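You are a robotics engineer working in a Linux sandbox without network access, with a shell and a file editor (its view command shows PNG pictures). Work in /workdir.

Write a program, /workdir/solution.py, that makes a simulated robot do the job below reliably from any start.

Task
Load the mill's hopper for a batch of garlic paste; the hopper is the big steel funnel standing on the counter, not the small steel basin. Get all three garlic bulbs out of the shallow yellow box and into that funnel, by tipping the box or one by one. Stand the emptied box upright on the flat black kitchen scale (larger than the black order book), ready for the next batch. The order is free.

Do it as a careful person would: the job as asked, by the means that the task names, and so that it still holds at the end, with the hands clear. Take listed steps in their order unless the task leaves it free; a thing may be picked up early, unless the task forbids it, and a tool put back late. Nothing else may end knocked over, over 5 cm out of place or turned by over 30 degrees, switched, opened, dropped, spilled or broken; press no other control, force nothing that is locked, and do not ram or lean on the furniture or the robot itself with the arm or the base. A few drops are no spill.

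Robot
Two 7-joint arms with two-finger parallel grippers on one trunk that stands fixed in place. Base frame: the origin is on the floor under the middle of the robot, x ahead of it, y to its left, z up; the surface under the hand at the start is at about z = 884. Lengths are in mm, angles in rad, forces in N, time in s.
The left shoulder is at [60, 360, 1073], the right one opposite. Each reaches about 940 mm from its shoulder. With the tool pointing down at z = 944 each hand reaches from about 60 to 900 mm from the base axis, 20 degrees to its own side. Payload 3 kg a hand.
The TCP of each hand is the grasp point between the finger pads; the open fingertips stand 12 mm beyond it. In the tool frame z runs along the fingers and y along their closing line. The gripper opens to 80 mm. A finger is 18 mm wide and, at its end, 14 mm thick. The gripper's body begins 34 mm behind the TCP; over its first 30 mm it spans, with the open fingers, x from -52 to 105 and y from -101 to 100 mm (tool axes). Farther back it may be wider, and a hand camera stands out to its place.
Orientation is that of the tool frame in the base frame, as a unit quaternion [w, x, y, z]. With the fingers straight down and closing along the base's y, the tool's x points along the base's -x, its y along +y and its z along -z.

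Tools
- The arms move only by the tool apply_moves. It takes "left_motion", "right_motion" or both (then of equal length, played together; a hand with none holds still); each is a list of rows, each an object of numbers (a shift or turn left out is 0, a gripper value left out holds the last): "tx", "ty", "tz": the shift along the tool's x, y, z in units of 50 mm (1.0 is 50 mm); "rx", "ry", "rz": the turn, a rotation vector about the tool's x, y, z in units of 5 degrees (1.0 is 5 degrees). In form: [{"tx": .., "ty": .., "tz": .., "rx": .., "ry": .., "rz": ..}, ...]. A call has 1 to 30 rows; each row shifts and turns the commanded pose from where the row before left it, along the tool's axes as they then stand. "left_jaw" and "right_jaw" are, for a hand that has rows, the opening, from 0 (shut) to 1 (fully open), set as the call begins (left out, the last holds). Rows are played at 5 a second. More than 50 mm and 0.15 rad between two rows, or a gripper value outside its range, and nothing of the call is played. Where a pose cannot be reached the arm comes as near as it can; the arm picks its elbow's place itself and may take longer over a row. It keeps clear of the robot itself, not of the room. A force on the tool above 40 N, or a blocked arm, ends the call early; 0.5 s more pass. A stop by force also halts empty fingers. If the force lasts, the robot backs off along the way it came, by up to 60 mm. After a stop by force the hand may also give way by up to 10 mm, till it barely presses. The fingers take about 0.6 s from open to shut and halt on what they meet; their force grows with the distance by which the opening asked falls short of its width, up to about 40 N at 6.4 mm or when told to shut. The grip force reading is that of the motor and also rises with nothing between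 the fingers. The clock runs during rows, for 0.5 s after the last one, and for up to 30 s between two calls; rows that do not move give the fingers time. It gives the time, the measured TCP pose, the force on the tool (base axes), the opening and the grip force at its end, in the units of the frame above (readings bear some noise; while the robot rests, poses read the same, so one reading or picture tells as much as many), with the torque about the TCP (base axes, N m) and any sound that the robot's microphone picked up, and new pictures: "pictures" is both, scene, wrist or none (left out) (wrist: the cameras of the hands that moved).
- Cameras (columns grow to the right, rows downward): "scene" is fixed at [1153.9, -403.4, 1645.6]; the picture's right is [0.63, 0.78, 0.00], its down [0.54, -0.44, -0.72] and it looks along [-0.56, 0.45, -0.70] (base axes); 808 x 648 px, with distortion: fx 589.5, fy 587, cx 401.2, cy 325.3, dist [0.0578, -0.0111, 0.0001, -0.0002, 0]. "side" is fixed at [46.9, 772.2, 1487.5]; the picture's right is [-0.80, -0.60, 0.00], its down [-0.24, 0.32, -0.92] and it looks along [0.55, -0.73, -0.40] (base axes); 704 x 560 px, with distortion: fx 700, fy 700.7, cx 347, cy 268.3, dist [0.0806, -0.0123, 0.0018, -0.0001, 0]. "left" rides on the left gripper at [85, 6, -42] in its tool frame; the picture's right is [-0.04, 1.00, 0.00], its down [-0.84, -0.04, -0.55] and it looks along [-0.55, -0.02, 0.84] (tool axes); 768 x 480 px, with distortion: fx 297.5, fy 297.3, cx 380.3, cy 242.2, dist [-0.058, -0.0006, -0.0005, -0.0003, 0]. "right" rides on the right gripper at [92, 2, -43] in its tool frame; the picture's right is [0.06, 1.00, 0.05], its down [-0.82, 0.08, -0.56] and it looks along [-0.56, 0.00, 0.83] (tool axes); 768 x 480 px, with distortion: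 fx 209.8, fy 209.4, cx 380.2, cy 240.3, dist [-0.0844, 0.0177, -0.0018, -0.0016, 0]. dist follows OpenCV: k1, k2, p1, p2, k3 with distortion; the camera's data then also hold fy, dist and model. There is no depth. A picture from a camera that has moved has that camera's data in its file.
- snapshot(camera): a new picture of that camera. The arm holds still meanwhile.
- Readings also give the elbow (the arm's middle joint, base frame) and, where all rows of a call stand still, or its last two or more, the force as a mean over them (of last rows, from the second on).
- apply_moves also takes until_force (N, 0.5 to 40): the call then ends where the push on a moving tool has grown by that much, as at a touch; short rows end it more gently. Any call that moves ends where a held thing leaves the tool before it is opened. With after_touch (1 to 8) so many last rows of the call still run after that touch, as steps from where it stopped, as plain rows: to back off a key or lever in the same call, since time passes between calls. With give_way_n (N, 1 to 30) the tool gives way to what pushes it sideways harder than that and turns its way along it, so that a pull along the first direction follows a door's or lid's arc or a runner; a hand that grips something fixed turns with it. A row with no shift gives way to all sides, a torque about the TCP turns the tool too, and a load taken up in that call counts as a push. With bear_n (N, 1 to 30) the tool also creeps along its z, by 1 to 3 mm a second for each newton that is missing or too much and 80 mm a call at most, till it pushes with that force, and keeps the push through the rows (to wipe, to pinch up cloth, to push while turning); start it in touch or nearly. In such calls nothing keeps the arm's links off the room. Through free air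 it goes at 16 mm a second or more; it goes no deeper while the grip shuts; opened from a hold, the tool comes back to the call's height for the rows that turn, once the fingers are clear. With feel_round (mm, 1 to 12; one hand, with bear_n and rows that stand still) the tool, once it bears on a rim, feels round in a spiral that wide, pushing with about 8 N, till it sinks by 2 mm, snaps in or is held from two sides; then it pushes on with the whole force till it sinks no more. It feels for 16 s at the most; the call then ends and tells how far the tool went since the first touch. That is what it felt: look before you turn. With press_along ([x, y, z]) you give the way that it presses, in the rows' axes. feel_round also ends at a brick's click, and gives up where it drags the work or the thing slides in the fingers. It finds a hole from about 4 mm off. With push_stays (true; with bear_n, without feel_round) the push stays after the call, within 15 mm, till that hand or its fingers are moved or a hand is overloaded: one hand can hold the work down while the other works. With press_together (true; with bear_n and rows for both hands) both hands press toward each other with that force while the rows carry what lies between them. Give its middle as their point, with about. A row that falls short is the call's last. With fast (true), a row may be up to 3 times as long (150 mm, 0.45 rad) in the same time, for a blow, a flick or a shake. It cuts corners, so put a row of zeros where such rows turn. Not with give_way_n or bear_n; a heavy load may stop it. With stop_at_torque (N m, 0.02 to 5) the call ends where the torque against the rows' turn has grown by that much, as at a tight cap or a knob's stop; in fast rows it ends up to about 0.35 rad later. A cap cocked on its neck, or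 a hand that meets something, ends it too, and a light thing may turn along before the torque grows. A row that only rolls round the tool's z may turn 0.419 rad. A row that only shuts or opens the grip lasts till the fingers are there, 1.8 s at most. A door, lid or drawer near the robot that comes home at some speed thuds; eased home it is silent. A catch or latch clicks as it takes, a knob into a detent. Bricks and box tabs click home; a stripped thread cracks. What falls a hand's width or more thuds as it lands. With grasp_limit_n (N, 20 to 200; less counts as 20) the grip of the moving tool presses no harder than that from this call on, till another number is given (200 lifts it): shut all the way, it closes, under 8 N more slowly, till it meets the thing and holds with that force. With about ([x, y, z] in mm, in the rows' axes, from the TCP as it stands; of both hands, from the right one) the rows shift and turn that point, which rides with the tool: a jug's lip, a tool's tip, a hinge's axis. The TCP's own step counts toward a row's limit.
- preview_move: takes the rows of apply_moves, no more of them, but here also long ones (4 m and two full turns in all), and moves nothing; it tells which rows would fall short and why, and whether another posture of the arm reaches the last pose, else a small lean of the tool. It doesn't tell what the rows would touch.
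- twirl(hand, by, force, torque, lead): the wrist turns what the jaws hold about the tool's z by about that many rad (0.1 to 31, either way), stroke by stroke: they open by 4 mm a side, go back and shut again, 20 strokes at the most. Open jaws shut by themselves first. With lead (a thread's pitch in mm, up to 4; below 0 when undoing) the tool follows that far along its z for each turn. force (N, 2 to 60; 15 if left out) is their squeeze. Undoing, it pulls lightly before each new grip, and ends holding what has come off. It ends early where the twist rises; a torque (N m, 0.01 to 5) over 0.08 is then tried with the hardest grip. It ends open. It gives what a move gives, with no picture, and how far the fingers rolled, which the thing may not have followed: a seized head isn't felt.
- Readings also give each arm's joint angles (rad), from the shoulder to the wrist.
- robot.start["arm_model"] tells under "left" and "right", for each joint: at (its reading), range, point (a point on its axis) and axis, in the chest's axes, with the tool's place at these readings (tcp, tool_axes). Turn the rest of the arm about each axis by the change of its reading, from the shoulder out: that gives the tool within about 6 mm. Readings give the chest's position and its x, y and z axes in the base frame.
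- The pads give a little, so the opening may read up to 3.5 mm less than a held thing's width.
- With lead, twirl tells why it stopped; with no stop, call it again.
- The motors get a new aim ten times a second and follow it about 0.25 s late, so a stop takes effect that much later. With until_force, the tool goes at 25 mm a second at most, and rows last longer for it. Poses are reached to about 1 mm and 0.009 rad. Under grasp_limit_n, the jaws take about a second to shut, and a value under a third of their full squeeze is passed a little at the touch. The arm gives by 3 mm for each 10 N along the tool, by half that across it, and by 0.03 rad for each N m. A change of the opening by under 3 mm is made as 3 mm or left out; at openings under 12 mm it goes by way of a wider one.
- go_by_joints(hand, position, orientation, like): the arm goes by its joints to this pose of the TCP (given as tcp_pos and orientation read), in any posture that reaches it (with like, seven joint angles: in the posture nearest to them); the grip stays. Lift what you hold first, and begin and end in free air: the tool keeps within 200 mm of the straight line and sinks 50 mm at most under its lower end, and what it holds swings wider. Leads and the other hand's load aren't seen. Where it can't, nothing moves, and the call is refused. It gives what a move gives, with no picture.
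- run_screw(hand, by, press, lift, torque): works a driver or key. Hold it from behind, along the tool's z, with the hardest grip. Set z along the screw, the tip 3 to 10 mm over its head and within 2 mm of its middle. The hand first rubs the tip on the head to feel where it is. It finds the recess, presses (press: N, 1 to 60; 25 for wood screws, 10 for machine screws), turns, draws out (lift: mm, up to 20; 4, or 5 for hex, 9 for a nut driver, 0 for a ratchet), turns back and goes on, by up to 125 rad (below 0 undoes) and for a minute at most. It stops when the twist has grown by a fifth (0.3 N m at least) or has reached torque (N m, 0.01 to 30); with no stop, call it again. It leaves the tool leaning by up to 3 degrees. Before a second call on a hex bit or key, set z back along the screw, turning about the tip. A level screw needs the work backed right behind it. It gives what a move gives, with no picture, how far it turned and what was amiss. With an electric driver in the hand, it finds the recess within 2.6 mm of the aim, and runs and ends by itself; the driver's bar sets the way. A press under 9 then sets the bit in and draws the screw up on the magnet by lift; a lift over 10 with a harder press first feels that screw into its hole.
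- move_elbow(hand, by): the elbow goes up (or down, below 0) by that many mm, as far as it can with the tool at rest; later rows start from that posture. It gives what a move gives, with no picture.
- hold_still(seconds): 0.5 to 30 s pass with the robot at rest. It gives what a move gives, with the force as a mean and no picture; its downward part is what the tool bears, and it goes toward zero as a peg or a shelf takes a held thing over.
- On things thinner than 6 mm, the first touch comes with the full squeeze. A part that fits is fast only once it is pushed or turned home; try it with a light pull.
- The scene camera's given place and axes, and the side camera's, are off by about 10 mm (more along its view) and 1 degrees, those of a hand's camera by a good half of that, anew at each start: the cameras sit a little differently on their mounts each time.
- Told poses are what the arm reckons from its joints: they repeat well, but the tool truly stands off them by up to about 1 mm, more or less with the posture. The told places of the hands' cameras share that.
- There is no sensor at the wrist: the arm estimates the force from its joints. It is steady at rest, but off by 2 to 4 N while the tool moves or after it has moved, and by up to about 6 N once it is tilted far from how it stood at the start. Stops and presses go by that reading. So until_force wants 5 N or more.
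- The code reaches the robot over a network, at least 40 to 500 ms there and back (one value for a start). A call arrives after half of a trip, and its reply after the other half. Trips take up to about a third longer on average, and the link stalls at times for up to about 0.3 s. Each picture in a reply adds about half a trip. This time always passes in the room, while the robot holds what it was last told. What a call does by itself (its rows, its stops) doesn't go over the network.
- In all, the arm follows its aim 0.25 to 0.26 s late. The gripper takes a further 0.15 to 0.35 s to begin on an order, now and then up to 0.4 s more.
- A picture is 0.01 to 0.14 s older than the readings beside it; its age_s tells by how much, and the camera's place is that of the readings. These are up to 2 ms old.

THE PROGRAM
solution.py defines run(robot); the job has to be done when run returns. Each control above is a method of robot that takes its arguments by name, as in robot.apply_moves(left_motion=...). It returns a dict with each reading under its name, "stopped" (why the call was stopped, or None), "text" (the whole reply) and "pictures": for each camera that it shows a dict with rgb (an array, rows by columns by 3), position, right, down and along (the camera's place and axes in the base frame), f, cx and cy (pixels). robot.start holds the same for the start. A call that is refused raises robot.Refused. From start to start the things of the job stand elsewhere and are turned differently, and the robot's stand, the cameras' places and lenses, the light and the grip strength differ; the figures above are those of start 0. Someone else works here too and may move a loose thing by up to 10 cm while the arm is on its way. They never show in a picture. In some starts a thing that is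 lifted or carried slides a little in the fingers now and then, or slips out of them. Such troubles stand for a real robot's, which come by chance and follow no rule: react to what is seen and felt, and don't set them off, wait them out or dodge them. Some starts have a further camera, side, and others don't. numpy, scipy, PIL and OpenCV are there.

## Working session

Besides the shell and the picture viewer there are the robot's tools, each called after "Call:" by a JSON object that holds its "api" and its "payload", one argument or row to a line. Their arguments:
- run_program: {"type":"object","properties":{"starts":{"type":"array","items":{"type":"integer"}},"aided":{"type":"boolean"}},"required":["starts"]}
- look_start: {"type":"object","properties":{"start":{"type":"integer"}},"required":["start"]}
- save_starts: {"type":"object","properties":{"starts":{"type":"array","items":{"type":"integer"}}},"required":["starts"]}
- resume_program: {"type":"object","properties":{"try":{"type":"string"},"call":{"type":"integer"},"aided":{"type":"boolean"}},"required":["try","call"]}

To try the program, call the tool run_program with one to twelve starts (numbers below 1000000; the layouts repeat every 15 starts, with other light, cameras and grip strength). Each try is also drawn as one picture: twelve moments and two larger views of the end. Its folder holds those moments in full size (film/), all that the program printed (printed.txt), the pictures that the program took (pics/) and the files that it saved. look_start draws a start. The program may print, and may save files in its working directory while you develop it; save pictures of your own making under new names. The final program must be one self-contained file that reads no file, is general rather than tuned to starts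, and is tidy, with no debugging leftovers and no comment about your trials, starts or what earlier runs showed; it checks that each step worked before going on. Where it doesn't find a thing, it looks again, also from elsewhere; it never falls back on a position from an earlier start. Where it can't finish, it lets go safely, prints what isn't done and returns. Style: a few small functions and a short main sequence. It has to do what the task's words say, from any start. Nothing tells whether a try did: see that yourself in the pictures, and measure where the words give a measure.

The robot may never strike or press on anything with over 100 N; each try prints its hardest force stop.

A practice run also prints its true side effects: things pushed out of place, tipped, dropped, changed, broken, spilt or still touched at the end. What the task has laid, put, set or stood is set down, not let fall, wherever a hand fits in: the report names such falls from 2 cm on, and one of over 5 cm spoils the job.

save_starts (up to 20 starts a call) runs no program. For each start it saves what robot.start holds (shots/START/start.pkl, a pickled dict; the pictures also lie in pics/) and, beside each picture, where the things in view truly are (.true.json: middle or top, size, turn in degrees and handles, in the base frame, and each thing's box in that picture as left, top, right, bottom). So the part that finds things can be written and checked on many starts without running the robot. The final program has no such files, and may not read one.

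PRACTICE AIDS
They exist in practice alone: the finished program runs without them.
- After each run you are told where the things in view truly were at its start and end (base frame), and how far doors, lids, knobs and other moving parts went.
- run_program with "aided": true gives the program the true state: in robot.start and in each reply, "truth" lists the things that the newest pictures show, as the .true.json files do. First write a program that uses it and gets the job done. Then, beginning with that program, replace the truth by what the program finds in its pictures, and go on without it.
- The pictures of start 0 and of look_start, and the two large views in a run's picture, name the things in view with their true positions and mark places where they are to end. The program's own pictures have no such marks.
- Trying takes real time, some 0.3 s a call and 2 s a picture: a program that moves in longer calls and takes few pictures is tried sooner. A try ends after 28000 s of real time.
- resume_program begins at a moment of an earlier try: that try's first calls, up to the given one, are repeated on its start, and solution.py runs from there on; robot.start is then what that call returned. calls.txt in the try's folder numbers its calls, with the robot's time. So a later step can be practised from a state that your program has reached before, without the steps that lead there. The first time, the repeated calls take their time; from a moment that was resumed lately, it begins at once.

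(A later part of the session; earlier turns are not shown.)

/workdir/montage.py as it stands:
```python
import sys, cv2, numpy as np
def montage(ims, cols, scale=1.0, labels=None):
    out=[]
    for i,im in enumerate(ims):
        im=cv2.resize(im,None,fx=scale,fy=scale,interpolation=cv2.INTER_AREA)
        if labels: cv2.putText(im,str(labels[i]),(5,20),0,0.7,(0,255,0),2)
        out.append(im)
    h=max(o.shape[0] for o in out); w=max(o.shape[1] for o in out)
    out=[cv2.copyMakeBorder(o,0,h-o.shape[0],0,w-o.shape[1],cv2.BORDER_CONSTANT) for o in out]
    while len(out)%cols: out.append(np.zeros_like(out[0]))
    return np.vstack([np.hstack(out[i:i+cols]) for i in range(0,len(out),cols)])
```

View /workdir/v/w0.png

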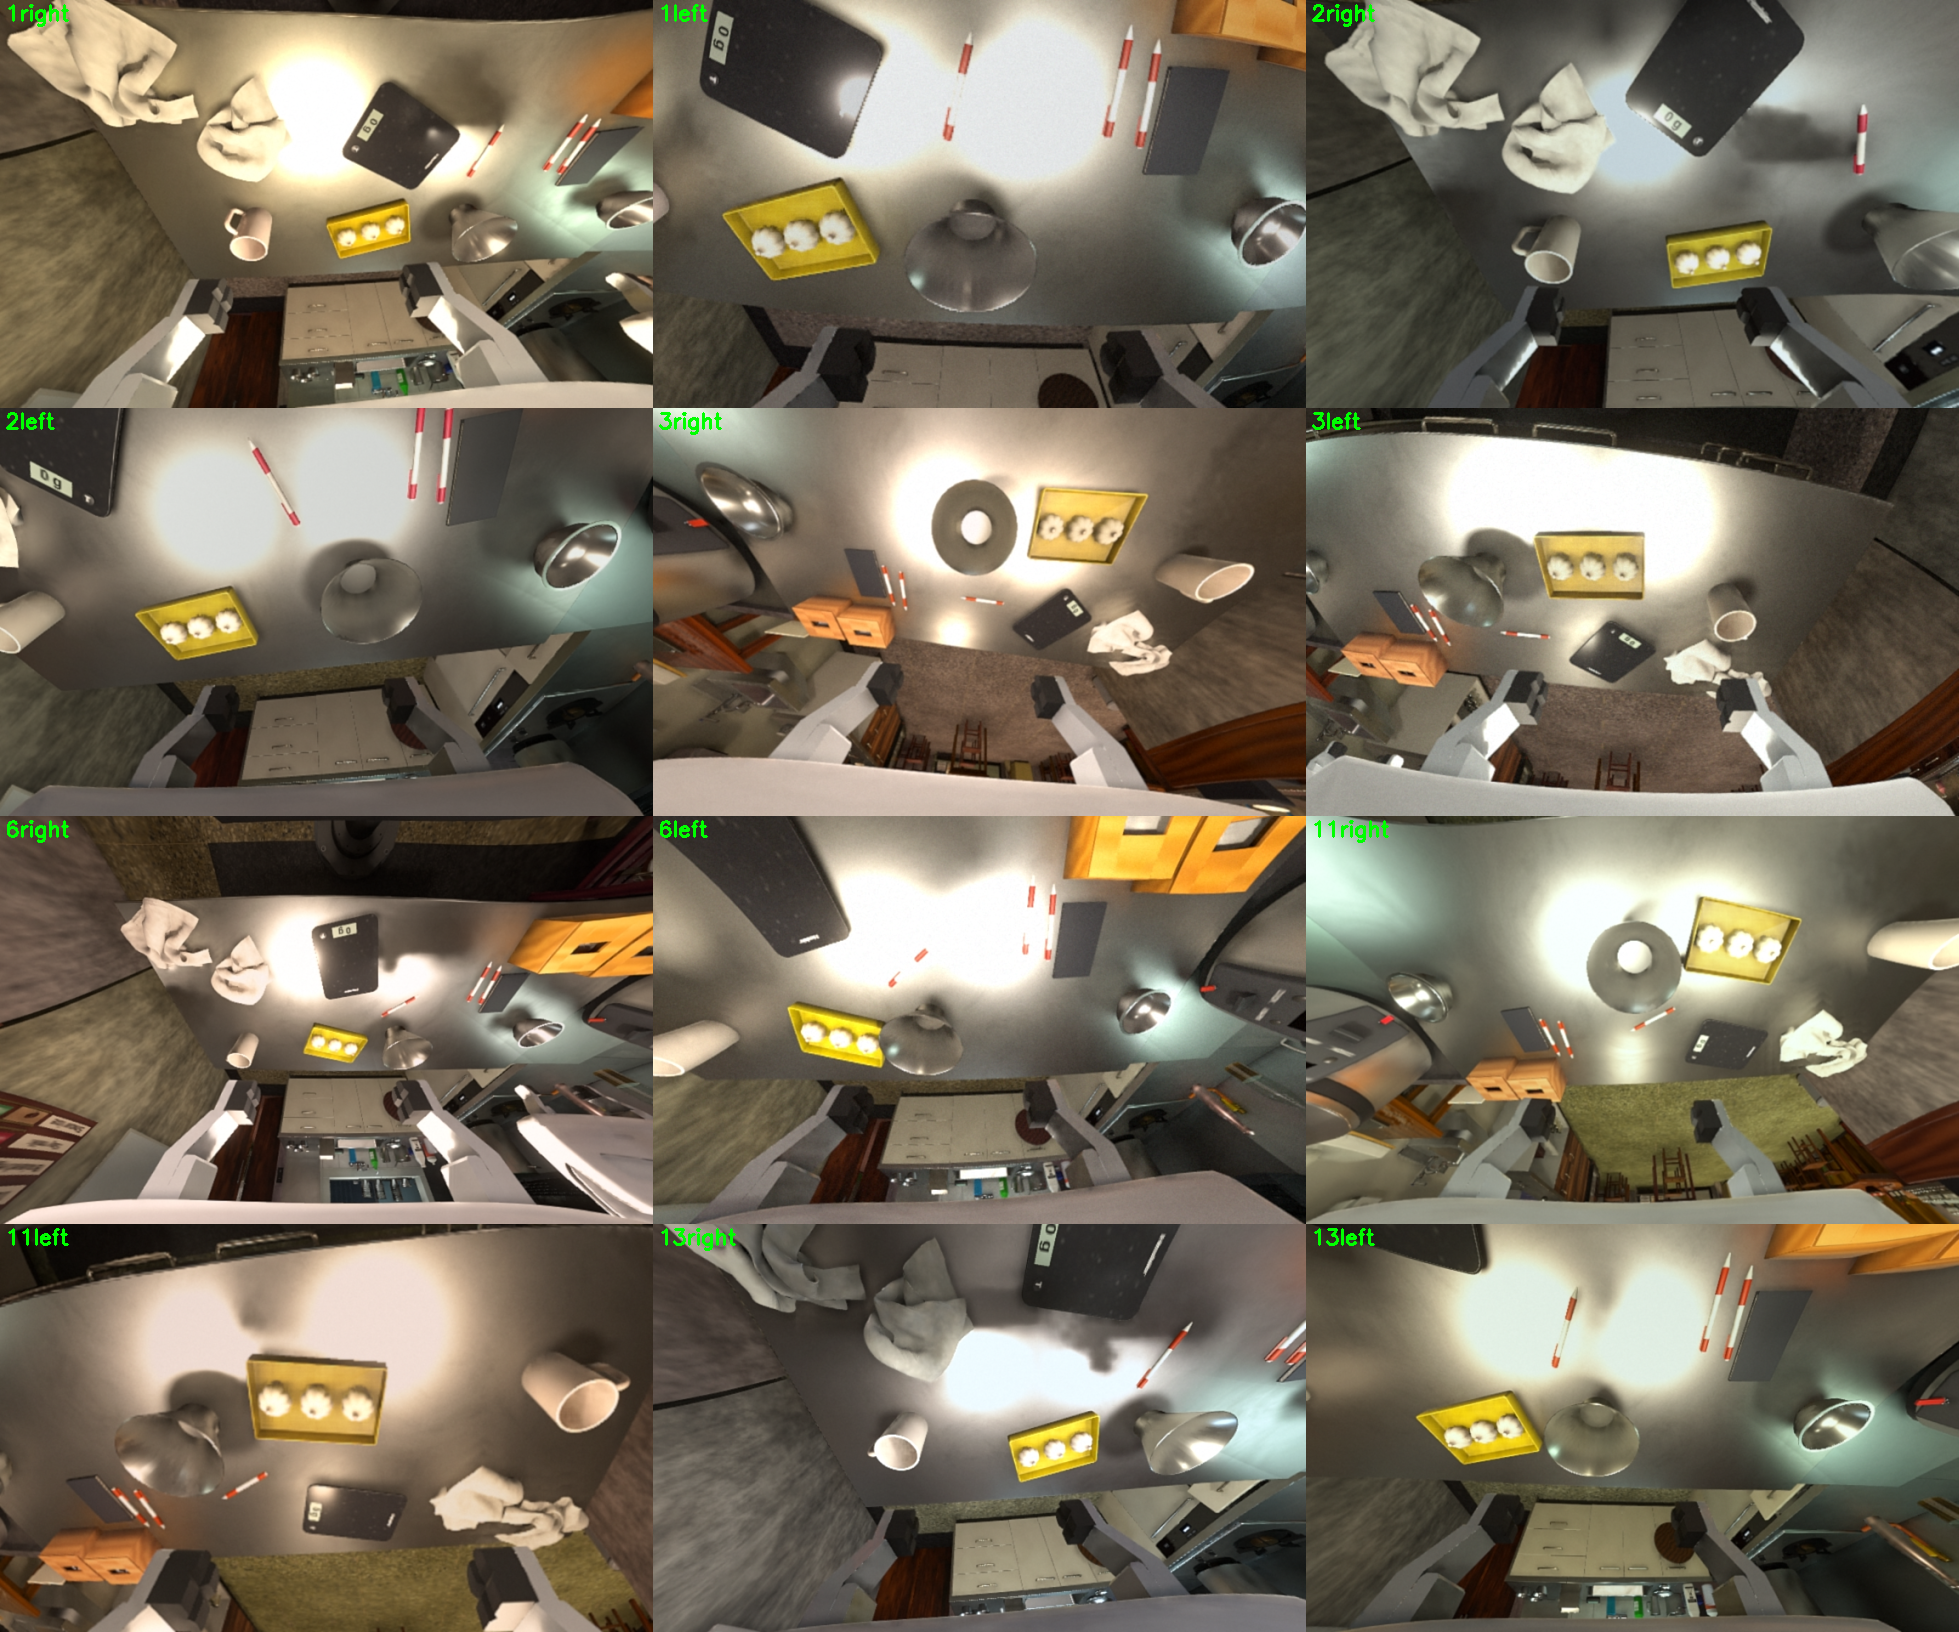

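View /workdir/v/side0.png

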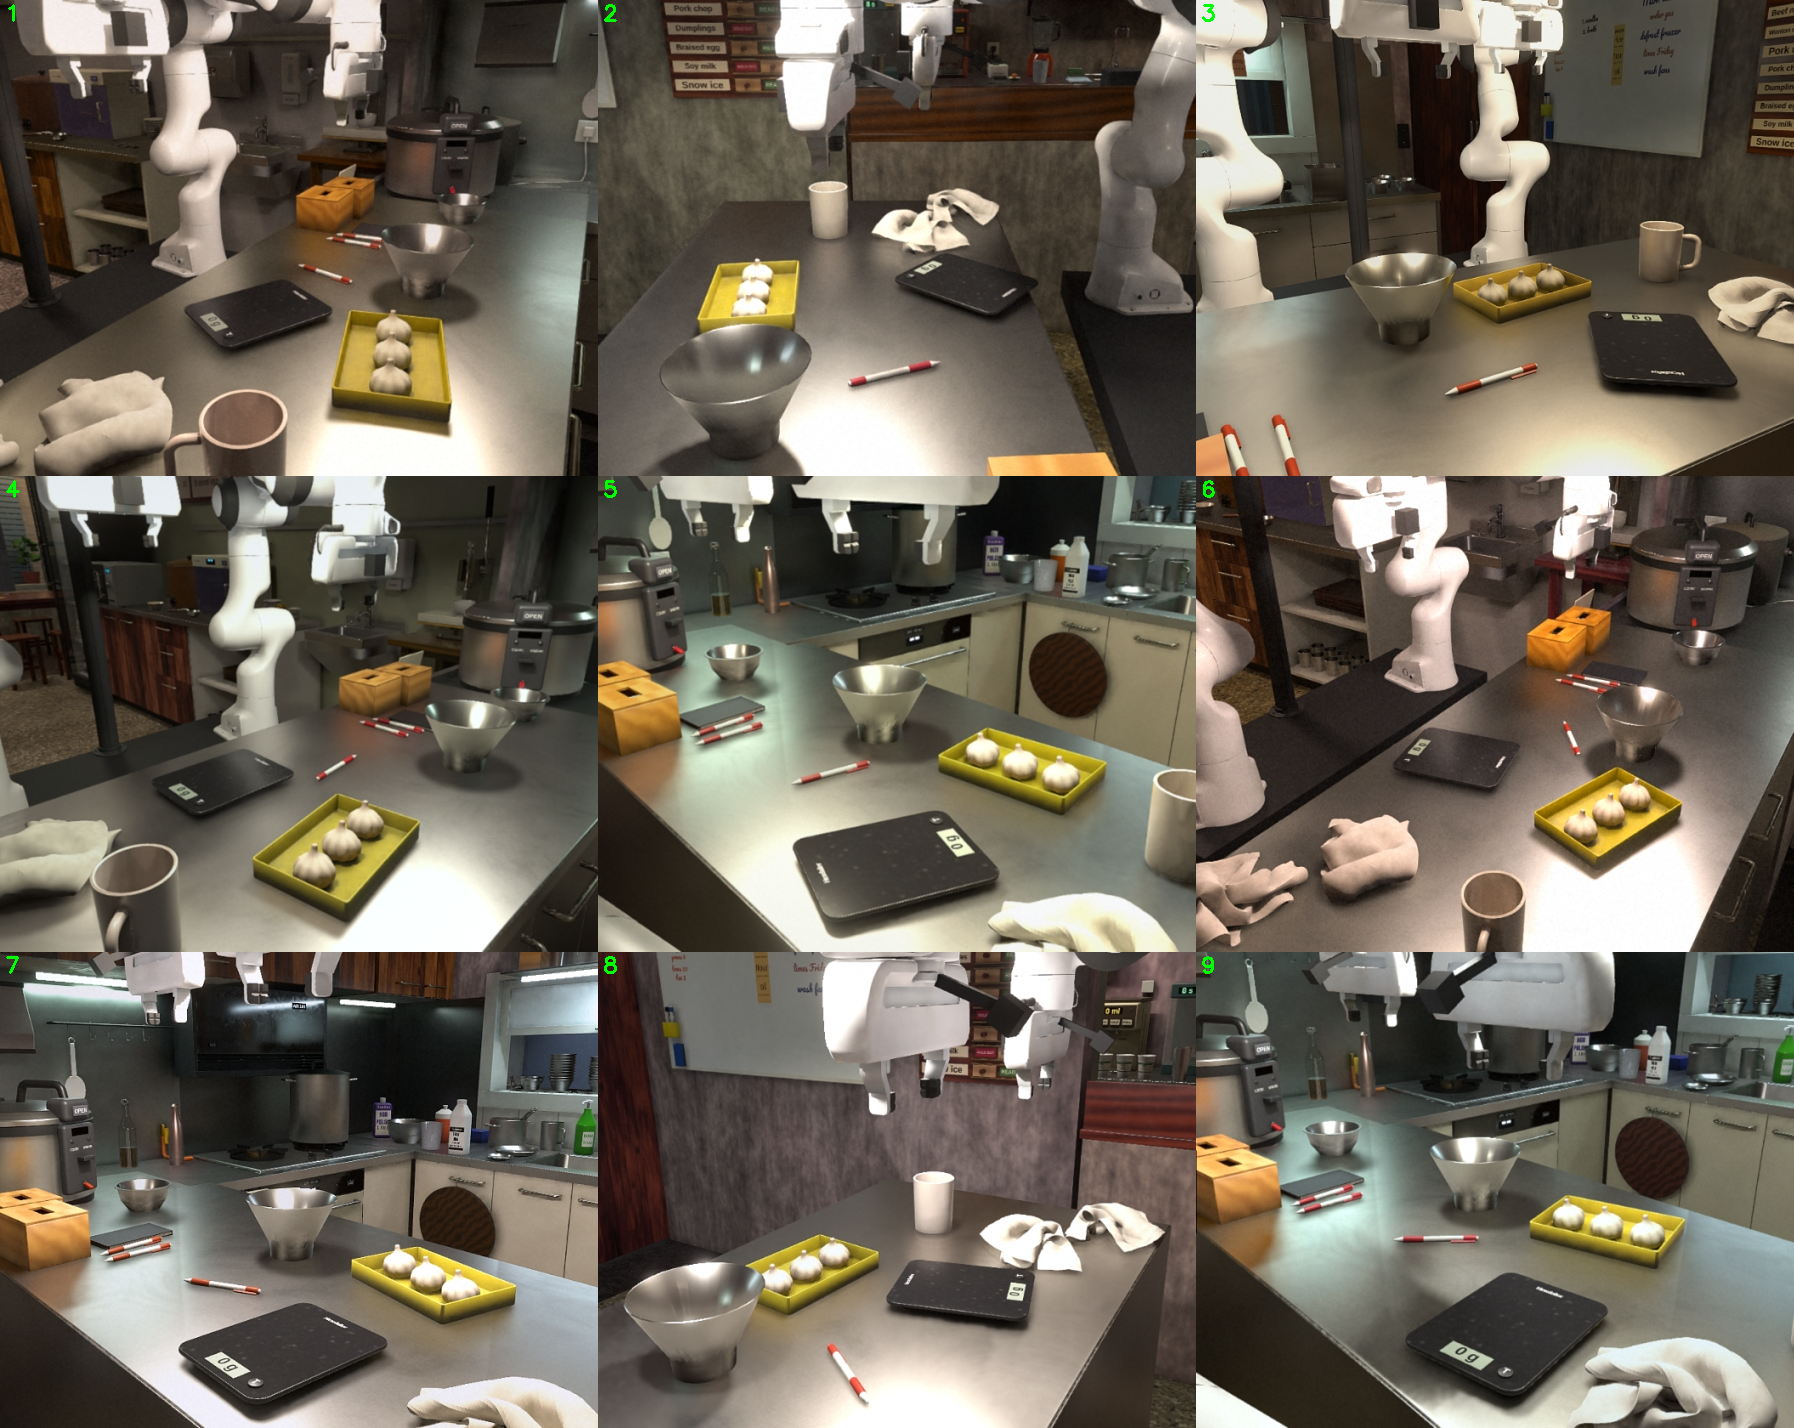

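```bash
cd /workdir; cat > lamp.py <<'E'
import pickle,numpy as np,cv2
from scipy.optimize import least_squares
def ray(p,uv):
    K=np.array([[p['f'],0,p['cx']],[0,p['fy'],p['cy']],[0,0,1]])
    n=cv2.undistortPoints(np.array(uv,float).reshape(-1,1,2),K,p['dist']).reshape(-1,2)
    d=n[:,:1]*p['right']+n[:,1:]*p['down']+p['along']
    return d/np.linalg.norm(d,axis=1,keepdims=True)
s=pickle.load(open('shots/0/start.pkl','rb'))['pictures']
def tri(obs):
    A=np.zeros((3,3));b=np.zeros(3)
    for c,uv in obs:
        d=ray(s[c],[uv])[0];M=np.eye(3)-np.outer(d,d);A+=M;b+=M@s[c]['position']
    x=np.linalg.solve(A,b);x[2]=2*884-x[2];return x
L1=tri([('right',(378,175)),('left',(295,140)),('scene',(360,620))]);print(L1)
print(tri([('right',(490,178)),('left',(440,130)),('scene',(530,500))]))
d=ray(s['scene'],[(0,136),(100,140),(200,135),(300,118),(400,85),(450,57),(476,20)])
for z in range(1450,1640,20):
    P=s['scene']['position']+d*((z-s['scene']['position'][2])/d[:,2:])
    r=least_squares(lambda q:np.hypot(P[:,0]-q[0],P[:,1]-q[1])-q[2],[700,-200,150]);print(z,r.x.round(),r.cost)
E
python3 lamp.py
```

```text
[ 680.48812777 -205.36004789 1567.07693053]
[ 686.00961112  406.32562649 1677.2509312 ]
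1450 [ 482. -147.  300.] 1.05957452458035
1470 [ 550. -173.  269.] 0.8539704248126796
1490 [ 619. -199.  239.] 0.6705219392442976
1510 [ 688. -225.  208.] 0.5092290678748715
1530 [ 757. -252.  177.] 0.37009181070443714
1550 [ 825. -278.  147.] 0.2531101677332578
1570 [ 894. -304.  116.] 0.158284138961197
1590 [ 963. -330.   85.] 0.08561372438815532
1610 [1032. -357.   55.] 0.0350989240141775
1630 [1100. -383.   24.] 0.00673973783934884
```

```bash
cd /workdir; mkdir -p dev; cat > dev/lib0.py <<'E'
import numpy as np, cv2, pickle, time
from scipy.spatial.transform import Rotation as Rot
UP=np.array([0,0,1.])
def tool_axes(yaw=0., lean=0., toward=0.):
    down=Rot.from_euler('z',yaw)*Rot.from_euler('y',np.pi)
    return Rot.from_rotvec(lean*np.array([np.sin(toward),-np.cos(toward),0]))*down
class Arms:
    def __init__(s,robot):
        s.robot=robot; s.now=robot.start
    def pose(s,h):
        return np.array(s.now[h+'_tcp_pos'],float),Rot.from_quat(s.now[h+'_orientation'],scalar_first=True)
    def rows(s,h,way,step=45.,turn=0.14):
        p,r=s.pose(h); rows=[]
        for q,t in way:
            t=r if t is None else t
            v=(r.inv()*t).as_rotvec()
            n=int(max(np.linalg.norm(q-p)/step,np.linalg.norm(v)/turn))+1
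            for i in range(n):
                d=(r*Rot.from_rotvec(v*i/n)).inv().apply((q-p)/n)
                rows.append(dict(zip(('tx','ty','tz','rx','ry','rz'),map(float,[*(d/50),*(np.degrees(v)/n/5)]))))
            p,r=q,t
        return rows
    def move(s,h,way,step=45.,turn=0.14,jaw=None,pictures=None,**kw):
        rows=s.rows(h,way,step,turn)
        if jaw is not None: kw[h+'_jaw']=jaw/80
        for i in range(0,len(rows),30):
            if pictures and i+30>=len(rows): kw['pictures']=pictures
            s.now=s.robot.apply_moves(**{h+'_motion':rows[i:i+30]},**kw)
            if s.now['stopped']: break
        p,r=s.pose(h)
        print('move',h,'t',s.now['time_s'],'at',p,'err',(p-way[-1][0]).round(1),'F',s.now[h+'_contact_force'],'T',s.now[h+'_ft_torque'],'open',s.now[h+'_opening'],s.now['stopped'])
        return s.now
    def grip(s,h,w,n=4,**kw):
        s.now=s.robot.apply_moves(**{h+'_motion':[{}]*n,h+'_jaw':w/80},**kw)
        print('grip',h,'t',s.now['time_s'],s.now[h+'_opening'],s.now[h+'_gripper_force'],s.now[h+'_contact_force'],s.now['stopped'],[l for l in s.now['text'].split('\n') if 'ound' in l or 'thud' in l])
        return s.now
    def truth(s,show=True):
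        r=s.robot.snapshot(camera='scene')
        T={}
        for t in r['truth']:
            T.setdefault(t['name'],[]).append(t)
            if show and t['name'].split()[0] in('garlic','mill','yellow','kitchen'): print('   T',t['name'],t['centre'],t.get('yaw'),t.get('tilt'),t.get('foot_top_z'),t.get('now',''))
        return T
E
cat > dev/exp1.py <<'E'
def run(robot):
    A=Arms(robot)
    print(robot.start.keys(), robot.start['truth'])
    r=robot.snapshot(camera='scene'); print(r.keys(), r['text'])
    r=robot.preview_move(left_motion=[dict(tz=3),dict(tx=-4),dict(tx=-8)]); print(r)
    r=robot.preview_move(left_motion=[dict(tz=3),dict(tx=-4)]); print(r)
    T=A.truth()
    box=T['yellow food box'][0]; z0=box['foot_top_z'][0]
    sc=T['kitchen scale'][0]; fu=T['mill hopper'][0]
    for h in ('left','right'):
        p,r=A.pose(h); A.move(h,[(np.array([p[0],p[1],z0+240]),r)])
    A.move('left',[(np.array([450,330,z0+240]),None)])
    print(A.now['text'])
    yaw=np.radians(box['yaw']); c=np.array(box['centre']); n=np.array([np.cos(yaw),np.sin(yaw),0])
    g=c-n*73.5; g[2]=z0+26
    R=tool_axes(yaw+np.pi/2)
    h='right'
    A.move(h,[(g+UP*120,R)],jaw=35,pictures='both')
    A.move(h,[(g+UP*30,R)],pictures='both')
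    A.move(h,[(g,R)],until_force=8,pictures='both')
    A.grip(h,0,pictures='both')
    A.move(h,[(g+UP*35,R)],step=10,pictures='both')
    robot.snapshot(camera='side')
    A.truth()
    sy=np.radians(sc['yaw']); sl=np.array([-np.sin(sy),np.cos(sy),0])
    tgt=np.array(sc['centre'])+12*sl
    ny=(sy+np.pi/2-yaw+np.pi/2)%np.pi-np.pi/2+yaw
    n2=np.array([np.cos(ny),np.sin(ny),0]); g2=tgt-73.5*n2; g2[2]=z0+26+18
    R2=tool_axes(ny+np.pi/2)
    A.move(h,[(g2+UP*17,R2)],step=20,turn=0.07,pictures='both')
    A.truth()
    A.move(h,[(g2-UP*8,R2)],step=3,until_force=6,pictures='both')
    print(A.now['text'])
    A.truth()
    A.grip(h,25)
    A.move(h,[(g2+UP*150,R2),(np.array([400,-350,z0+240]),tool_axes(0))],pictures='both')
    h='left'
    for k in range(3):
        T=A.truth()
        fc=np.array(T['mill hopper'][0]['centre'])
        bs=[np.array(b['centre']) for b in T['garlic bulb'] if np.hypot(*(np.array(b['centre'])-fc)[:2])>80]
        b=max(bs,key=lambda b:b[1])
        R=tool_axes(ny-np.pi/2)
        g=b+UP*(-2)
        A.move(h,[(np.array([g[0],g[1],z0+200]),R),(g+UP*80,R)],jaw=80,pictures='both')
        A.move(h,[(g,R)],step=15,pictures='both')
        A.grip(h,0,n=8,grasp_limit_n=20,pictures='both')
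        w=A.now[h+'_opening']
        A.move(h,[(g+UP*50,R)],step=15,pictures='both')
        R=tool_axes(0)
        f=np.array([fc[0]+[0,18,-24][k],fc[1],z0+[81,81,90][k]])
        top=np.array([f[0],f[1],z0+160]); d=top-g; d[2]=0; d/=np.linalg.norm(d)
        A.move(h,[(top-130*d,R),(top,R)],step=30,pictures='both')
        A.move(h,[(f+UP*25,R)],step=15)
        A.move(h,[(f,R)],step=4,until_force=6,pictures='both')
        robot.snapshot(camera='side')
        A.truth()
        A.grip(h,w+12,n=6,pictures='both')
        A.move(h,[(top+UP*50,R)],step=20,pictures='both')
    A.truth()
E
cat dev/lib0.py dev/exp1.py > solution.py
```

```text
(no output)
```

Call:
{"api": "run_program", "payload": {
  "starts": [0],
  "aided": true
}}

```text
start 0: the program ran to its end; ended at 113 s after 57 calls; force stops 0; side effects: none; picture: runs/002_start0/film.png
truly, at the start (base frame, mm): garlic bulb middle [811.0, -181.0, 914.0], turned -93.0 degrees; mill hopper middle [775.0, 333.0, 940.0], turned -166.0 degrees; garlic bulb middle [819.0, -41.0, 914.0], turned -93.0 degrees; garlic bulb middle [815.0, -111.0, 914.0], turned -93.0 degrees; yellow food box middle [815.0, -111.0, 900.0], turned -3.0 degrees; kitchen scale middle [499.0, -88.0, 893.0], turned 101.0 degrees; kitchen scale tare button middle [574.0, -18.0, 903.0], slid to -0.0 (shut 0.0, open 2.0)
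truly, at the end (base frame, mm): garlic bulb middle [743.0, 319.0, 956.0], turned -24.0 degrees; mill hopper middle [775.0, 333.0, 940.0], turned -166.0 degrees; garlic bulb middle [767.0, 333.0, 914.0], turned 1.0 degrees; garlic bulb middle [801.0, 338.0, 939.0], turned -7.0 degrees; yellow food box middle [488.0, -90.0, 918.0], turned 11.0 degrees; kitchen scale middle [499.0, -88.0, 893.0], turned 101.0 degrees; dish cloth middle [547.0, -418.0, 903.0], its own corners [[442.0, -377.0, 885.0], [516.0, -418.0, 885.0], [586.0, -408.0, 885.0], [555.0, -328.0, 885.0]], 27% lying open; ballpoint pen middle [662.0, 155.0, 889.0], turned 30.0 degrees; ballpoint pen middle [551.0, 381.0, 889.0], turned 9.0 degrees; ballpoint pen middle [542.0, 336.0, 889.0], turned 4.0 degrees; order book cover middle [578.0, 449.0, 893.0], turned to -0.0 degrees (shut 0.0, open 170.0); order book middle [578.0, 449.0, 888.0], turned -83.0 degrees; dish cloth middle [468.0, -599.0, 902.0], its own corners [[474.0, -498.0, 895.0], [499.0, -614.0, 885.0], [433.0, -712.0, 885.0], [404.0, -501.0, 885.0]], 34% lying open; steel basin middle [714.0, 659.0, 915.0], turned -88.0 degrees; tissue box middle [408.0, 445.0, 928.0], turned -84.0 degrees; mug middle [761.0, -429.0, 940.0], turned -46.0 degrees
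truly, parts that move: kitchen scale tare button slides from 0 (shut) to 2 (open) mm: -0 at the start, -0 to -0 on the way, -0 at the end; order book cover turns from 0 (shut) to 170 (open) degrees: -0 at the start, -0 to -0 on the way, -0 at the end
02.0, 933.0] 
   T kitchen scale [499.0, -88.0, 893.0] 101.0 0 [884.0, 902.0] 
grip left t 83.0 66.3 0.1 [-1.1, -1.6, 0.3] None []
move left t 85.3 at [ 793.   332.1 1093.9] err [ 0.  -0.9 -0.1] F [-1.3, -0.8, 0.1] T [0.25, 0.06, 0.05] open 66.3 None
   T garlic bulb [501.0, -159.0, 932.0] -79.0 0 [906.0, 958.0] 
   T mill hopper [775.0, 333.0, 940.0] -166.0 0 [884.0, 996.0] 
   T garlic bulb [767.0, 333.0, 914.0] 1.0 2 [888.0, 941.0] 
   T garlic bulb [801.0, 337.0, 940.0] -5.0 50 [899.0, 980.0] 
   T yellow food box [488.0, -90.0, 918.0] 11.0 0 [902.0, 933.0] 
   T kitchen scale [499.0, -88.0, 893.0] 101.0 0 [884.0, 902.0] 
   T kitchen scale tare button [574.0, -18.0, 903.0] None None None -0.0
move left t 90.4 at [ 500.5 -157.8 1009.2] err [-0.5  1.2 -0.8] F [-1.2, -1.3, 0.3] T [0.27, 0.08, 0.03] open 80.0 None
move left t 92.6 at [ 500.3 -158.2  929.6] err [-0.7  0.8 -0.4] F [-0.8, -1.6, 0.0] T [0.24, -0.12, 0.05] open 80.0 None
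grip left t 96.3 54.6 19.2 [-0.9, -1.6, -0.4] None []
move left t 98.1 at [ 501.2 -159.3  980.2] err [ 0.2 -0.3  0.2] F [-0.8, -2.3, 0.7] T [0.17, 0.04, 0.05] open 54.6 None
move left t 103.1 at [ 748.1  334.1 1041.8] err [-2.9  1.1 -2.2] F [-2.0, -3.0, -0.6] T [0.39, -0.2, 0.06] open 54.6 None
move left t 104.7 at [ 751.7  332.4 1000. ] err [ 0.7 -0.6  1. ] F [-0.8, -1.3, -0.4] T [0.15, -0.01, 0.22] open 54.6 None
move left t 106.8 at [750.7 333.3 973.8] err [-0.3  0.3 -0.2] F [-1.1, -0.3, 0.3] T [0.01, -0.07, -0.06] open 54.6 None
   T garlic bulb [752.0, 334.0, 976.0] 1.0 0 [951.0, 1002.0] 
   T mill hopper [775.0, 333.0, 940.0] -166.0 0 [884.0, 996.0] 
   T garlic bulb [767.0, 333.0, 914.0] 1.0 2 [888.0, 941.0] 
   T garlic bulb [801.0, 337.0, 940.0] -5.0 50 [899.0, 980.0] 
   T yellow food box [488.0, -90.0, 918.0] 11.0 0 [902.0, 933.0] 
   T kitchen scale [499.0, -88.0, 893.0] 101.0 0 [884.0, 902.0] 
   T kitchen scale tare button [574.0, -18.0, 903.0] None None None -0.0
grip left t 110.0 66.7 0.1 [-0.4, -0.8, 0.3] None []
move left t 112.4 at [ 751.3  333.3 1093.9] err [ 0.3  0.3 -0.1] F [-1.7, -1.4, -1.3] T [0.01, -0.1, 0.03] open 66.7 None
   T garlic bulb [743.0, 319.0, 956.0] -24.0 51 [909.0, 1002.0] 
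   T mill hopper [775.0, 333.0, 940.0] -166.0 0 [884.0, 996.0] 
   T garlic bulb [767.0, 333.0, 914.0] 1.0 3 [887.0, 941.0] 
   T garlic bulb [801.0, 338.0, 939.0] -7.0 52 [899.0, 980.0] 
   T yellow food box [488.0, -90.0, 918.0] 11.0 0 [902.0, 933.0] 
   T kitchen scale [499.0, -88.0, 893.0] 101.0 0 [884.0, 902.0]
```

```bash
cd /workdir; ls runs/002_start0 runs/002_start0/pics | head -30; cut -c1-700 runs/002_start0/printed.txt | grep -v "T kitchen" | head -120
```

```text
runs/002_start0:
calls.txt
film
film.png
pics
printed.txt
solution.py

runs/002_start0/pics:
000_left.json
000_left.png
000_right.json
000_right.png
000_scene.json
000_scene.png
000_side.json
000_side.png
001_scene.json
001_scene.png
004_scene.json
004_scene.png
009_right.json
009_right.png
009_scene.json
009_scene.png
010_right.json
010_right.png
010_scene.json
010_scene.png
011_right.json
dict_keys(['stopped', 'text', 'time_s', 'left_tcp_pos', 'left_orientation', 'left_contact_force', 'left_ft_torque', 'left_opening', 'left_gripper_force', 'left_joint angles', 'left_elbow', 'right_tcp_pos', 'right_orientation', 'right_contact_force', 'right_ft_torque', 'right_opening', 'right_gripper_force', 'right_joint angles', 'right_elbow', 'chest position', 'chest axes', 'truth', 'pictures', 'arm_model']) [{'name': 'garlic bulb', 'centre': [811.0, -181.0, 914.0], 'size': [56.0, 56.0, 51.0], 'yaw': -93.0, 'tilt': 0, 'foot_top_z': [888.0, 940.0]}, {'name': 'mill hopper', 'centre': [775.0, 333.0, 940.0], 'size': [170.0, 162.0, 111.0], 'yaw': -166.0, 'tilt': 0, 'foot_top_z': [884.0, 996.0]},
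dict_keys(['stopped', 'text', 'taken', 'truth', 'pictures']) taken
{'stopped': None, 'text': 'left hand would fall short: row 3 (row 3: the arm is stretched; short by 295.0 mm and 0.0 rad; no clear posture reaches the last pose from here)', 'left hand would fall short': 'row 3 (row 3: the arm is stretched; short by 295.0 mm and 0.0 rad; no clear posture reaches the last pose from here)', 'truth': [{'name': 'garlic bulb', 'centre': [811.0, -181.0, 914.0], 'size': [56.0, 56.0, 51.0], 'yaw': -93.0, 'tilt': 0, 'foot_top_z': [888.0, 940.0]}, {'name': 'mill hopper', 'centre': [775.0, 333.0, 940.0], 'size': [170.0, 162.0, 111.0], 'yaw': -166.0, 'tilt': 0, 'foot_top_z': [884.0, 996.0]}, {'name': 'garlic bulb', 'centre': [819.0, -41.0, 914.0], 'size': [56.0, 56.0, 5
{'stopped': None, 'text': 'every row is in reach', 'every row is in reach': '', 'truth': [{'name': 'garlic bulb', 'centre': [811.0, -181.0, 914.0], 'size': [56.0, 56.0, 51.0], 'yaw': -93.0, 'tilt': 0, 'foot_top_z': [888.0, 940.0]}, {'name': 'mill hopper', 'centre': [775.0, 333.0, 940.0], 'size': [170.0, 162.0, 111.0], 'yaw': -166.0, 'tilt': 0, 'foot_top_z': [884.0, 996.0]}, {'name': 'garlic bulb', 'centre': [819.0, -41.0, 914.0], 'size': [56.0, 56.0, 51.0], 'yaw': -93.0, 'tilt': 0, 'foot_top_z': [888.0, 940.0]}, {'name': 'garlic bulb', 'centre': [815.0, -111.0, 914.0], 'size': [56.0, 56.0, 51.0], 'yaw': -93.0, 'tilt': 0, 'foot_top_z': [888.0, 940.0]}, {'name': 'yellow food box', 'centre': [8
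   T garlic bulb [811.0, -181.0, 914.0] -93.0 0 [888.0, 940.0] 
   T mill hopper [775.0, 333.0, 940.0] -166.0 0 [884.0, 996.0] 
   T garlic bulb [819.0, -41.0, 914.0] -93.0 0 [888.0, 940.0] 
   T garlic bulb [815.0, -111.0, 914.0] -93.0 0 [888.0, 940.0] 
   T yellow food box [815.0, -111.0, 900.0] -3.0 0 [884.0, 915.0] 
move left t 2.6 at [ 465.8  131.6 1124.2] err [-1.  -0.1  0.2] F [-1.1, -1.6, 0.0] T [0.17, -0.01, 0.06] open 80.0 None
move right t 4.3 at [ 433.9 -219.1 1123.2] err [ 0.2  0.1 -0.8] F [-0.2, -0.5, 0.5] T [0.05, 0.06, -0.01] open 80.0 None
move left t 6.8 at [ 451.4  329.6 1123.2] err [ 1.4 -0.4 -0.8] F [0.0, -0.3, -1.0] T [-0.09, 0.12, 0.17] open 80.0 None
time_s: 6.8
left_tcp_pos: [451.4, 329.6, 1123.2]
left_orientation: [0.0, 0.0, 1.0, 0.0]
left_contact_force: [0.0, -0.3, -1.0]
left_ft_torque: [-0.09, 0.12, 0.17]
left_opening: 80.0
left_gripper_force: 0.0
left_joint angles: [0.185, -0.517, -0.093, 2.445, -0.049, 1.211, 0.12]
left_elbow: [-22.1, 382.8, 1388.0]
right_tcp_pos: [434.2, -219.2, 1123.4]
right_orientation: [-0.001, 0.0, 1.0, 0.0]
right_contact_force: [-0.8, -0.4, -0.2]
right_ft_torque: [0.13, -0.05, 0.05]
right_opening: 80.0
right_gripper_force: 0.1
right_joint angles: [0.159, -0.499, 0.176, 2.426, 0.091, 1.211, 0.281]
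right_elbow: [-20.9, -357.9, 1389.0]
left joints allow a turn about the tool's z of: [4.712, -2.967]
chest position: [0.2, 0.1, 1073.0]
chest axes: [[1.0, 0.0, -0.0001], [0.0, 1.0, 0.0], [0.0001, 0.0, 1.0]]
move right t 9.8 at [ 741.8 -107.2 1030. ] err [ 0.2 -0.   0. ] F [-1.3, -1.9, -0.2] T [0.27, -0.05, -0.1] open 35.5 None
move right t 11.4 at [ 741.3 -106.3  940.8] err [-0.3  0.9  0.8] F [-1.3, -1.7, 1.7] T [0.25, 0.01, 0.0] open 35.5 None
move right t 13.6 at [ 741.4 -107.4  909.8] err [-0.2 -0.2 -0.2] F [0.2, -2.4, 0.9] T [0.3, 0.06, -0.03] open 35.5 None
grip right t 16.0 2.3 39.9 [0.5, -2.1, 0.5] None []
move right t 17.7 at [ 741.  -107.9  944.2] err [-0.6 -0.7 -0.8] F [-0.5, -1.1, -2.8] T [0.12, 0.18, -0.02] open 2.3 None
   T garlic bulb [811.0, -181.0, 948.0] -93.0 1 [921.0, 974.0] 
   T mill hopper [775.0, 333.0, 940.0] -166.0 0 [884.0, 996.0] 
   T garlic bulb [818.0, -41.0, 949.0] -93.0 1 [922.0, 975.0] 
   T garlic bulb [814.0, -111.0, 948.0] -93.0 1 [922.0, 974.0] 
   T yellow food box [814.0, -111.0, 934.0] -3.0 1 [917.0, 951.0] 
move right t 22.7 at [ 415.3 -104.1  944. ] err [ 0.2  0.2 -1. ] F [-1.2, -0.7, -2.3] T [0.1, 0.04, 0.06] open 2.3 None
   T garlic bulb [501.0, -159.0, 947.0] -79.0 1 [921.0, 973.0] 
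   T mill hopper [775.0, 333.0, 940.0] -166.0 0 [884.0, 996.0] 
   T garlic bulb [475.0, -22.0, 948.0] -79.0 1 [922.0, 975.0] 
   T garlic bulb [488.0, -90.0, 947.0] -79.0 1 [921.0, 974.0] 
   T yellow food box [487.0, -90.0, 933.0] 11.0 1 [916.0, 951.0] 
move right t 25.7 at [ 415.6 -103.4  928.8] err [0.5 0.9 8.8] F [-1.7, -1.3, -0.7] T [0.03, -0.1, -0.08] open 2.3 stopped in row 8 (right hand): the force on the tool changed by as much as was asked; the commanded pose now lies on the row's line, as far along as the tool got
time_s: 25.7
left_tcp_pos: [451.4, 329.5, 1123.2]
left_orientation: [0.0, 0.0, 1.0, 0.0]
left_contact_force: [-0.3, -1.1, -0.7]
left_ft_torque: [0.03, 0.11, 0.1]
left_opening: 80.0
left_gripper_force: 0.1
left_joint angles: [0.185, -0.517, -0.093, 2.445, -0.049, 1.211, 0.12]
left_elbow: [-22.1, 382.8, 1388.0]
right_tcp_pos: [415.6, -103.4, 928.8]
right_orientation: [-0.001, 0.771, -0.637, 0.001]
right_contact_force: [-1.7, -1.3, -0.7]
right_ft_torque: [0.03, -0.1, -0.08]
right_opening: 2.3
right_gripper_force: 40.0
right_joint angles: [0.25, -0.093, 0.38, 2.59, 0.056, 0.635, -1.176]
right_elbow: [98.0, -319.1, 1395.0]
right joints allow a turn about the tool's z of: [3.316, -2.443]
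chest position: [0.1, 0.1, 1073.0]
chest axes: [[1.0, 0.0, 0.0], [0.0, 1.0, 0.0], [0.0, 0.0, 1.0]]
stopped in row 8 (right hand): the force on the tool changed by as much as was asked; the commanded pose now lies on the row's line, as far along as the tool got
   T garlic bulb [501.0, -159.0, 932.0] -79.0 0 [906.0, 958.0] 
   T mill hopper [775.0, 333.0, 940.0] -166.0 0 [884.0, 996.0] 
   T garlic bulb [475.0, -21.0, 933.0] -79.0 0 [907.0, 959.0] 
   T garlic bulb [488.0, -90.0, 933.0] -79.0 0 [907.0, 958.0] 
   T yellow food box [488.0, -90.0, 918.0] 11.0 0 [902.0, 934.0] 
grip right t 28.1 24.6 0.0 [-1.5, -1.2, 0.2] None []
move right t 32.3 at [ 400.4 -350.7 1122.1] err [ 0.4 -0.7 -1.9] F [-0.5, -0.8, -0.5] T [0.11, -0.01, 0.05] open 24.6 None
   T garlic bulb [501.0, -159.0, 932.0] -79.0 0 [906.0, 958.0] 
   T mill hopper [775.0, 333.0, 940.0] -166.0 0 [884.0, 996.0] 
   T garlic bulb [475.0, -21.0, 932.0] -79.0 0 [906.0, 958.0] 
   T garlic bulb [488.0, -90.0, 932.0] -79.0 0 [906.0, 958.0] 
   T yellow food box [488.0, -90.0, 918.0] 11.0 0 [902.0, 933.0] 
move left t 36.7 at [ 474.3  -19.8 1010.8] err [-0.7  1.2  0.8] F [0.4, -2.1, -0.6] T [0.31, 0.15, 0.12] open 80.0 None
move left t 38.9 at [474.8 -21.1 929.2] err [-0.2 -0.1 -0.8] F [-0.4, -0.3, -0.4] T [0.06, 0.0, 0.14] open 80.0 None
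grip left t 42.6 54.6 19.5 [0.0, -0.1, -0.3] None []
move left t 44.4 at [474.8 -21.4 980.5] err [-0.2 -0.4  0.5] F [-0.7, -1.2, -1.5] T [0.13, 0.02, -0.04] open 54.6 None
move left t 48.7 at [ 775.8  331.6 1044.4] err [ 0.8 -1.4  0.4] F [-2.0, -1.0, -0.7] T [0.03, 0.03, 0.0] open 54.6 None
move left t 50.5 at [775.  333.5 989.8] err [ 0.   0.5 -0.2] F [-1.2, -0.8, -0.1] T [0.08, 0.12, -0.14] open 54.6 None
move left t 52.6 at [775.  333.  965.5] err [0.  0.  0.5] F [-0.4, -1.9, -0.5] T [0.18, 0.07, 0.04] open 54.6 None
   T garlic bulb [501.0, -159.0, 932.0] -79.0 0 [906.0, 958.0] 
   T mill hopper [775.0, 333.0, 940.0] -166.0 0 [884.0, 996.0] 
   T garlic bulb [775.0, 333.0, 968.0] 0.0 0 [942.0, 994.0] 
   T garlic bulb [488.0, -90.0, 932.0] -79.0 0 [906.0, 958.0] 
   T yellow food box [488.0, -90.0, 918.0] 11.0 0 [902.0, 933.0] 
grip left t 55.9 66.7 0.1 [-0.3, -1.9, -0.2] None []
move left t 58.3 at [ 775.3  332.5 1093.2] err [ 0.3 -0.5 -0.8] F [-0.7, -0.6, -0.8] T [0.02, 0.07, -0.12] open 66.7 None
   T garlic bulb [501.0, -159.0, 932.0] -79.0 0 [906.0, 958.0] 
   T mill hopper [775.0, 333.0, 940.0] -166.0 0 [884.0, 996.0] 
   T garlic bulb [775.0, 333.0, 914.0] 0.0 0 [888.0, 940.0] 
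   T garlic bulb [488.0, -90.0, 932.0] -79.0 0 [906.0, 958.0] 
   T yellow food box [488.0, -90.0, 918.0] 11.0 0 [902.0, 933.0] 
move left t 62.4 at [ 487.4  -90.  1006.8] err [-0.6  0.  -3.2] F [-0.3, 0.1, -0.9] T [-0.1, 0.11, 0.25] open 79.6 None
move left t 64.5 at [488.5 -89.3 930.9] err [0.5 0.7 0.9] F [0.2, -0.2, 0.5] T [0.1, 0.15, 0.17] open 79.6 None
grip left t 68.5 54.2 19.5 [0.5, -0.8, 0.3] None []
move left t 70.2 at [487.6 -89.7 979.9] err [-0.4  0.3 -0.1] F [-1.1, -1.8, -1.8] T [0.23, 0.03, 0.11] open 54.2 None
move left t 75.7 at [ 793.  332. 1044.] err [ 0. -1.  0.] F [-0.8, -0.2, -0.1] T [0.08, 0.02, 0.2] open 54.2 None
move left t 77.6 at [792.4 333.6 990.9] err [-0.6  0.6  0.9] F [0.1, -0.7, -1.2] T [-0.04, 0.12, 0.25] open 54.2 None
move left t 79.8 at [793.4 333.  964.5] err [ 0.4  0.  -0.5] F [-1.3, -1.5, -0.1] T [0.21, -0.02, 0.18] open 54.2 None
   T garlic bulb [501.0, -159.0, 932.0] -79.0 0 [906.0, 958.0] 
   T mill hopper [775.0, 333.0, 940.0] -166.0 0 [884.0, 996.0] 
   T garlic bulb [775.0, 333.0, 914.0] 0.0 0 [888.0, 940.0] 
   T garlic bulb [794.0, 333.0, 966.0] 1.0 0 [940.0, 992.0] 
   T yellow food box [488.0, -90.0, 918.0] 11.0 0 [902.0, 933.0] 
grip left t 83.0 66.3 0.1 [-1.1, -1.6, 0.3] None []
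move left t 85.3 at [ 793.   332.1 1093.9] err [ 0.  -0.9 -0.1] F [-1.3, -0.8, 0.1] T [0.25, 0.06, 0.05] open 66.3 None
   T garlic bulb [501.0, -159.0, 932.0] -79.0 0 [906.0, 958.0] 
   T mill hopper [775.0, 333.0, 940.0] -166.0 0 [884.0, 996.0] 
   T garlic bulb [767.0, 333.0, 914.0] 1.0 2 [888.0, 941.0] 
   T garlic bulb [801.0, 337.0, 940.0] -5.0 50 [899.0, 980.0] 
   T yellow food box [488.0, -90.0, 918.0] 11.0 0 [902.0, 933.0] 
```

View /workdir/runs/002_start0/film.png

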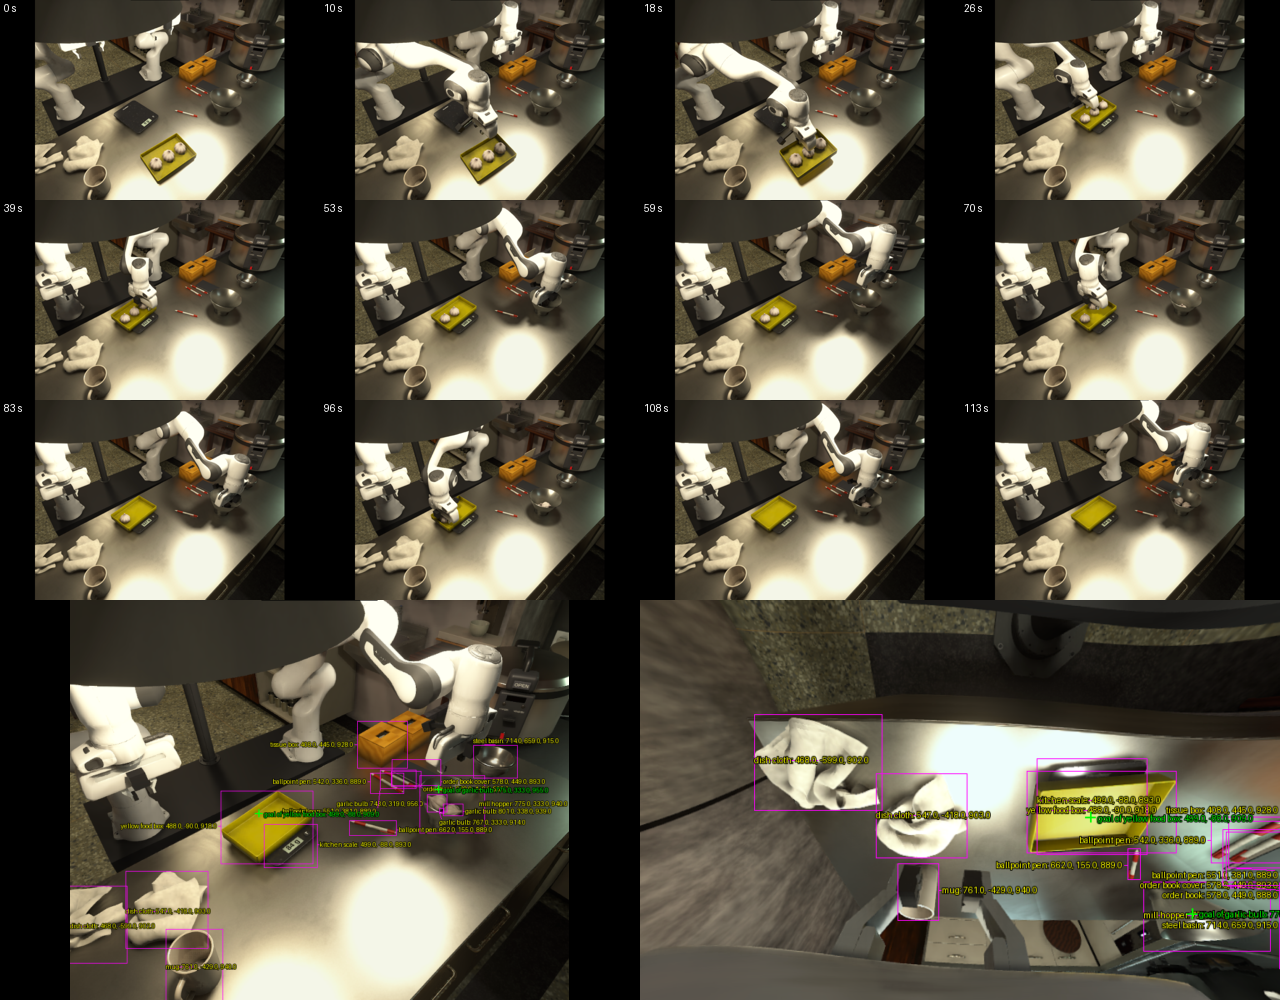

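```bash
cd /workdir; ls runs/002_start0/pics | grep -E "(left|right|side).png" | tr '\n' ' '; python3 -c "
from montage import *
import glob
fs=[f for f in sorted(glob.glob('runs/002_start0/pics/*.png')) if ('left' in f or 'right' in f) and '000_' not in f]
fs=[fs[i] for i in (0,1,3,5,8,10,12,15,16,23,24,31)]
cv2.imwrite('v/a.png',montage([cv2.imread(f) for f in fs],3,0.8,[f.split('/')[-1] for f in fs]))
"
```

```text
000_left.png 000_right.png 000_side.png 009_right.png 010_right.png 011_right.png 012_right.png 013_right.png 014_side.png 016_right.png 018_right.png 021_right.png 023_left.png 024_left.png 025_left.png 026_left.png 027_left.png 029_left.png 030_side.png 032_left.png 033_left.png 035_left.png 036_left.png 037_left.png 038_left.png 039_left.png 041_left.png 042_side.png 044_left.png 045_left.png 047_left.png 048_left.png 049_left.png 050_left.png 051_left.png 053_left.png 054_side.png 056_left.png 057_left.png 
```

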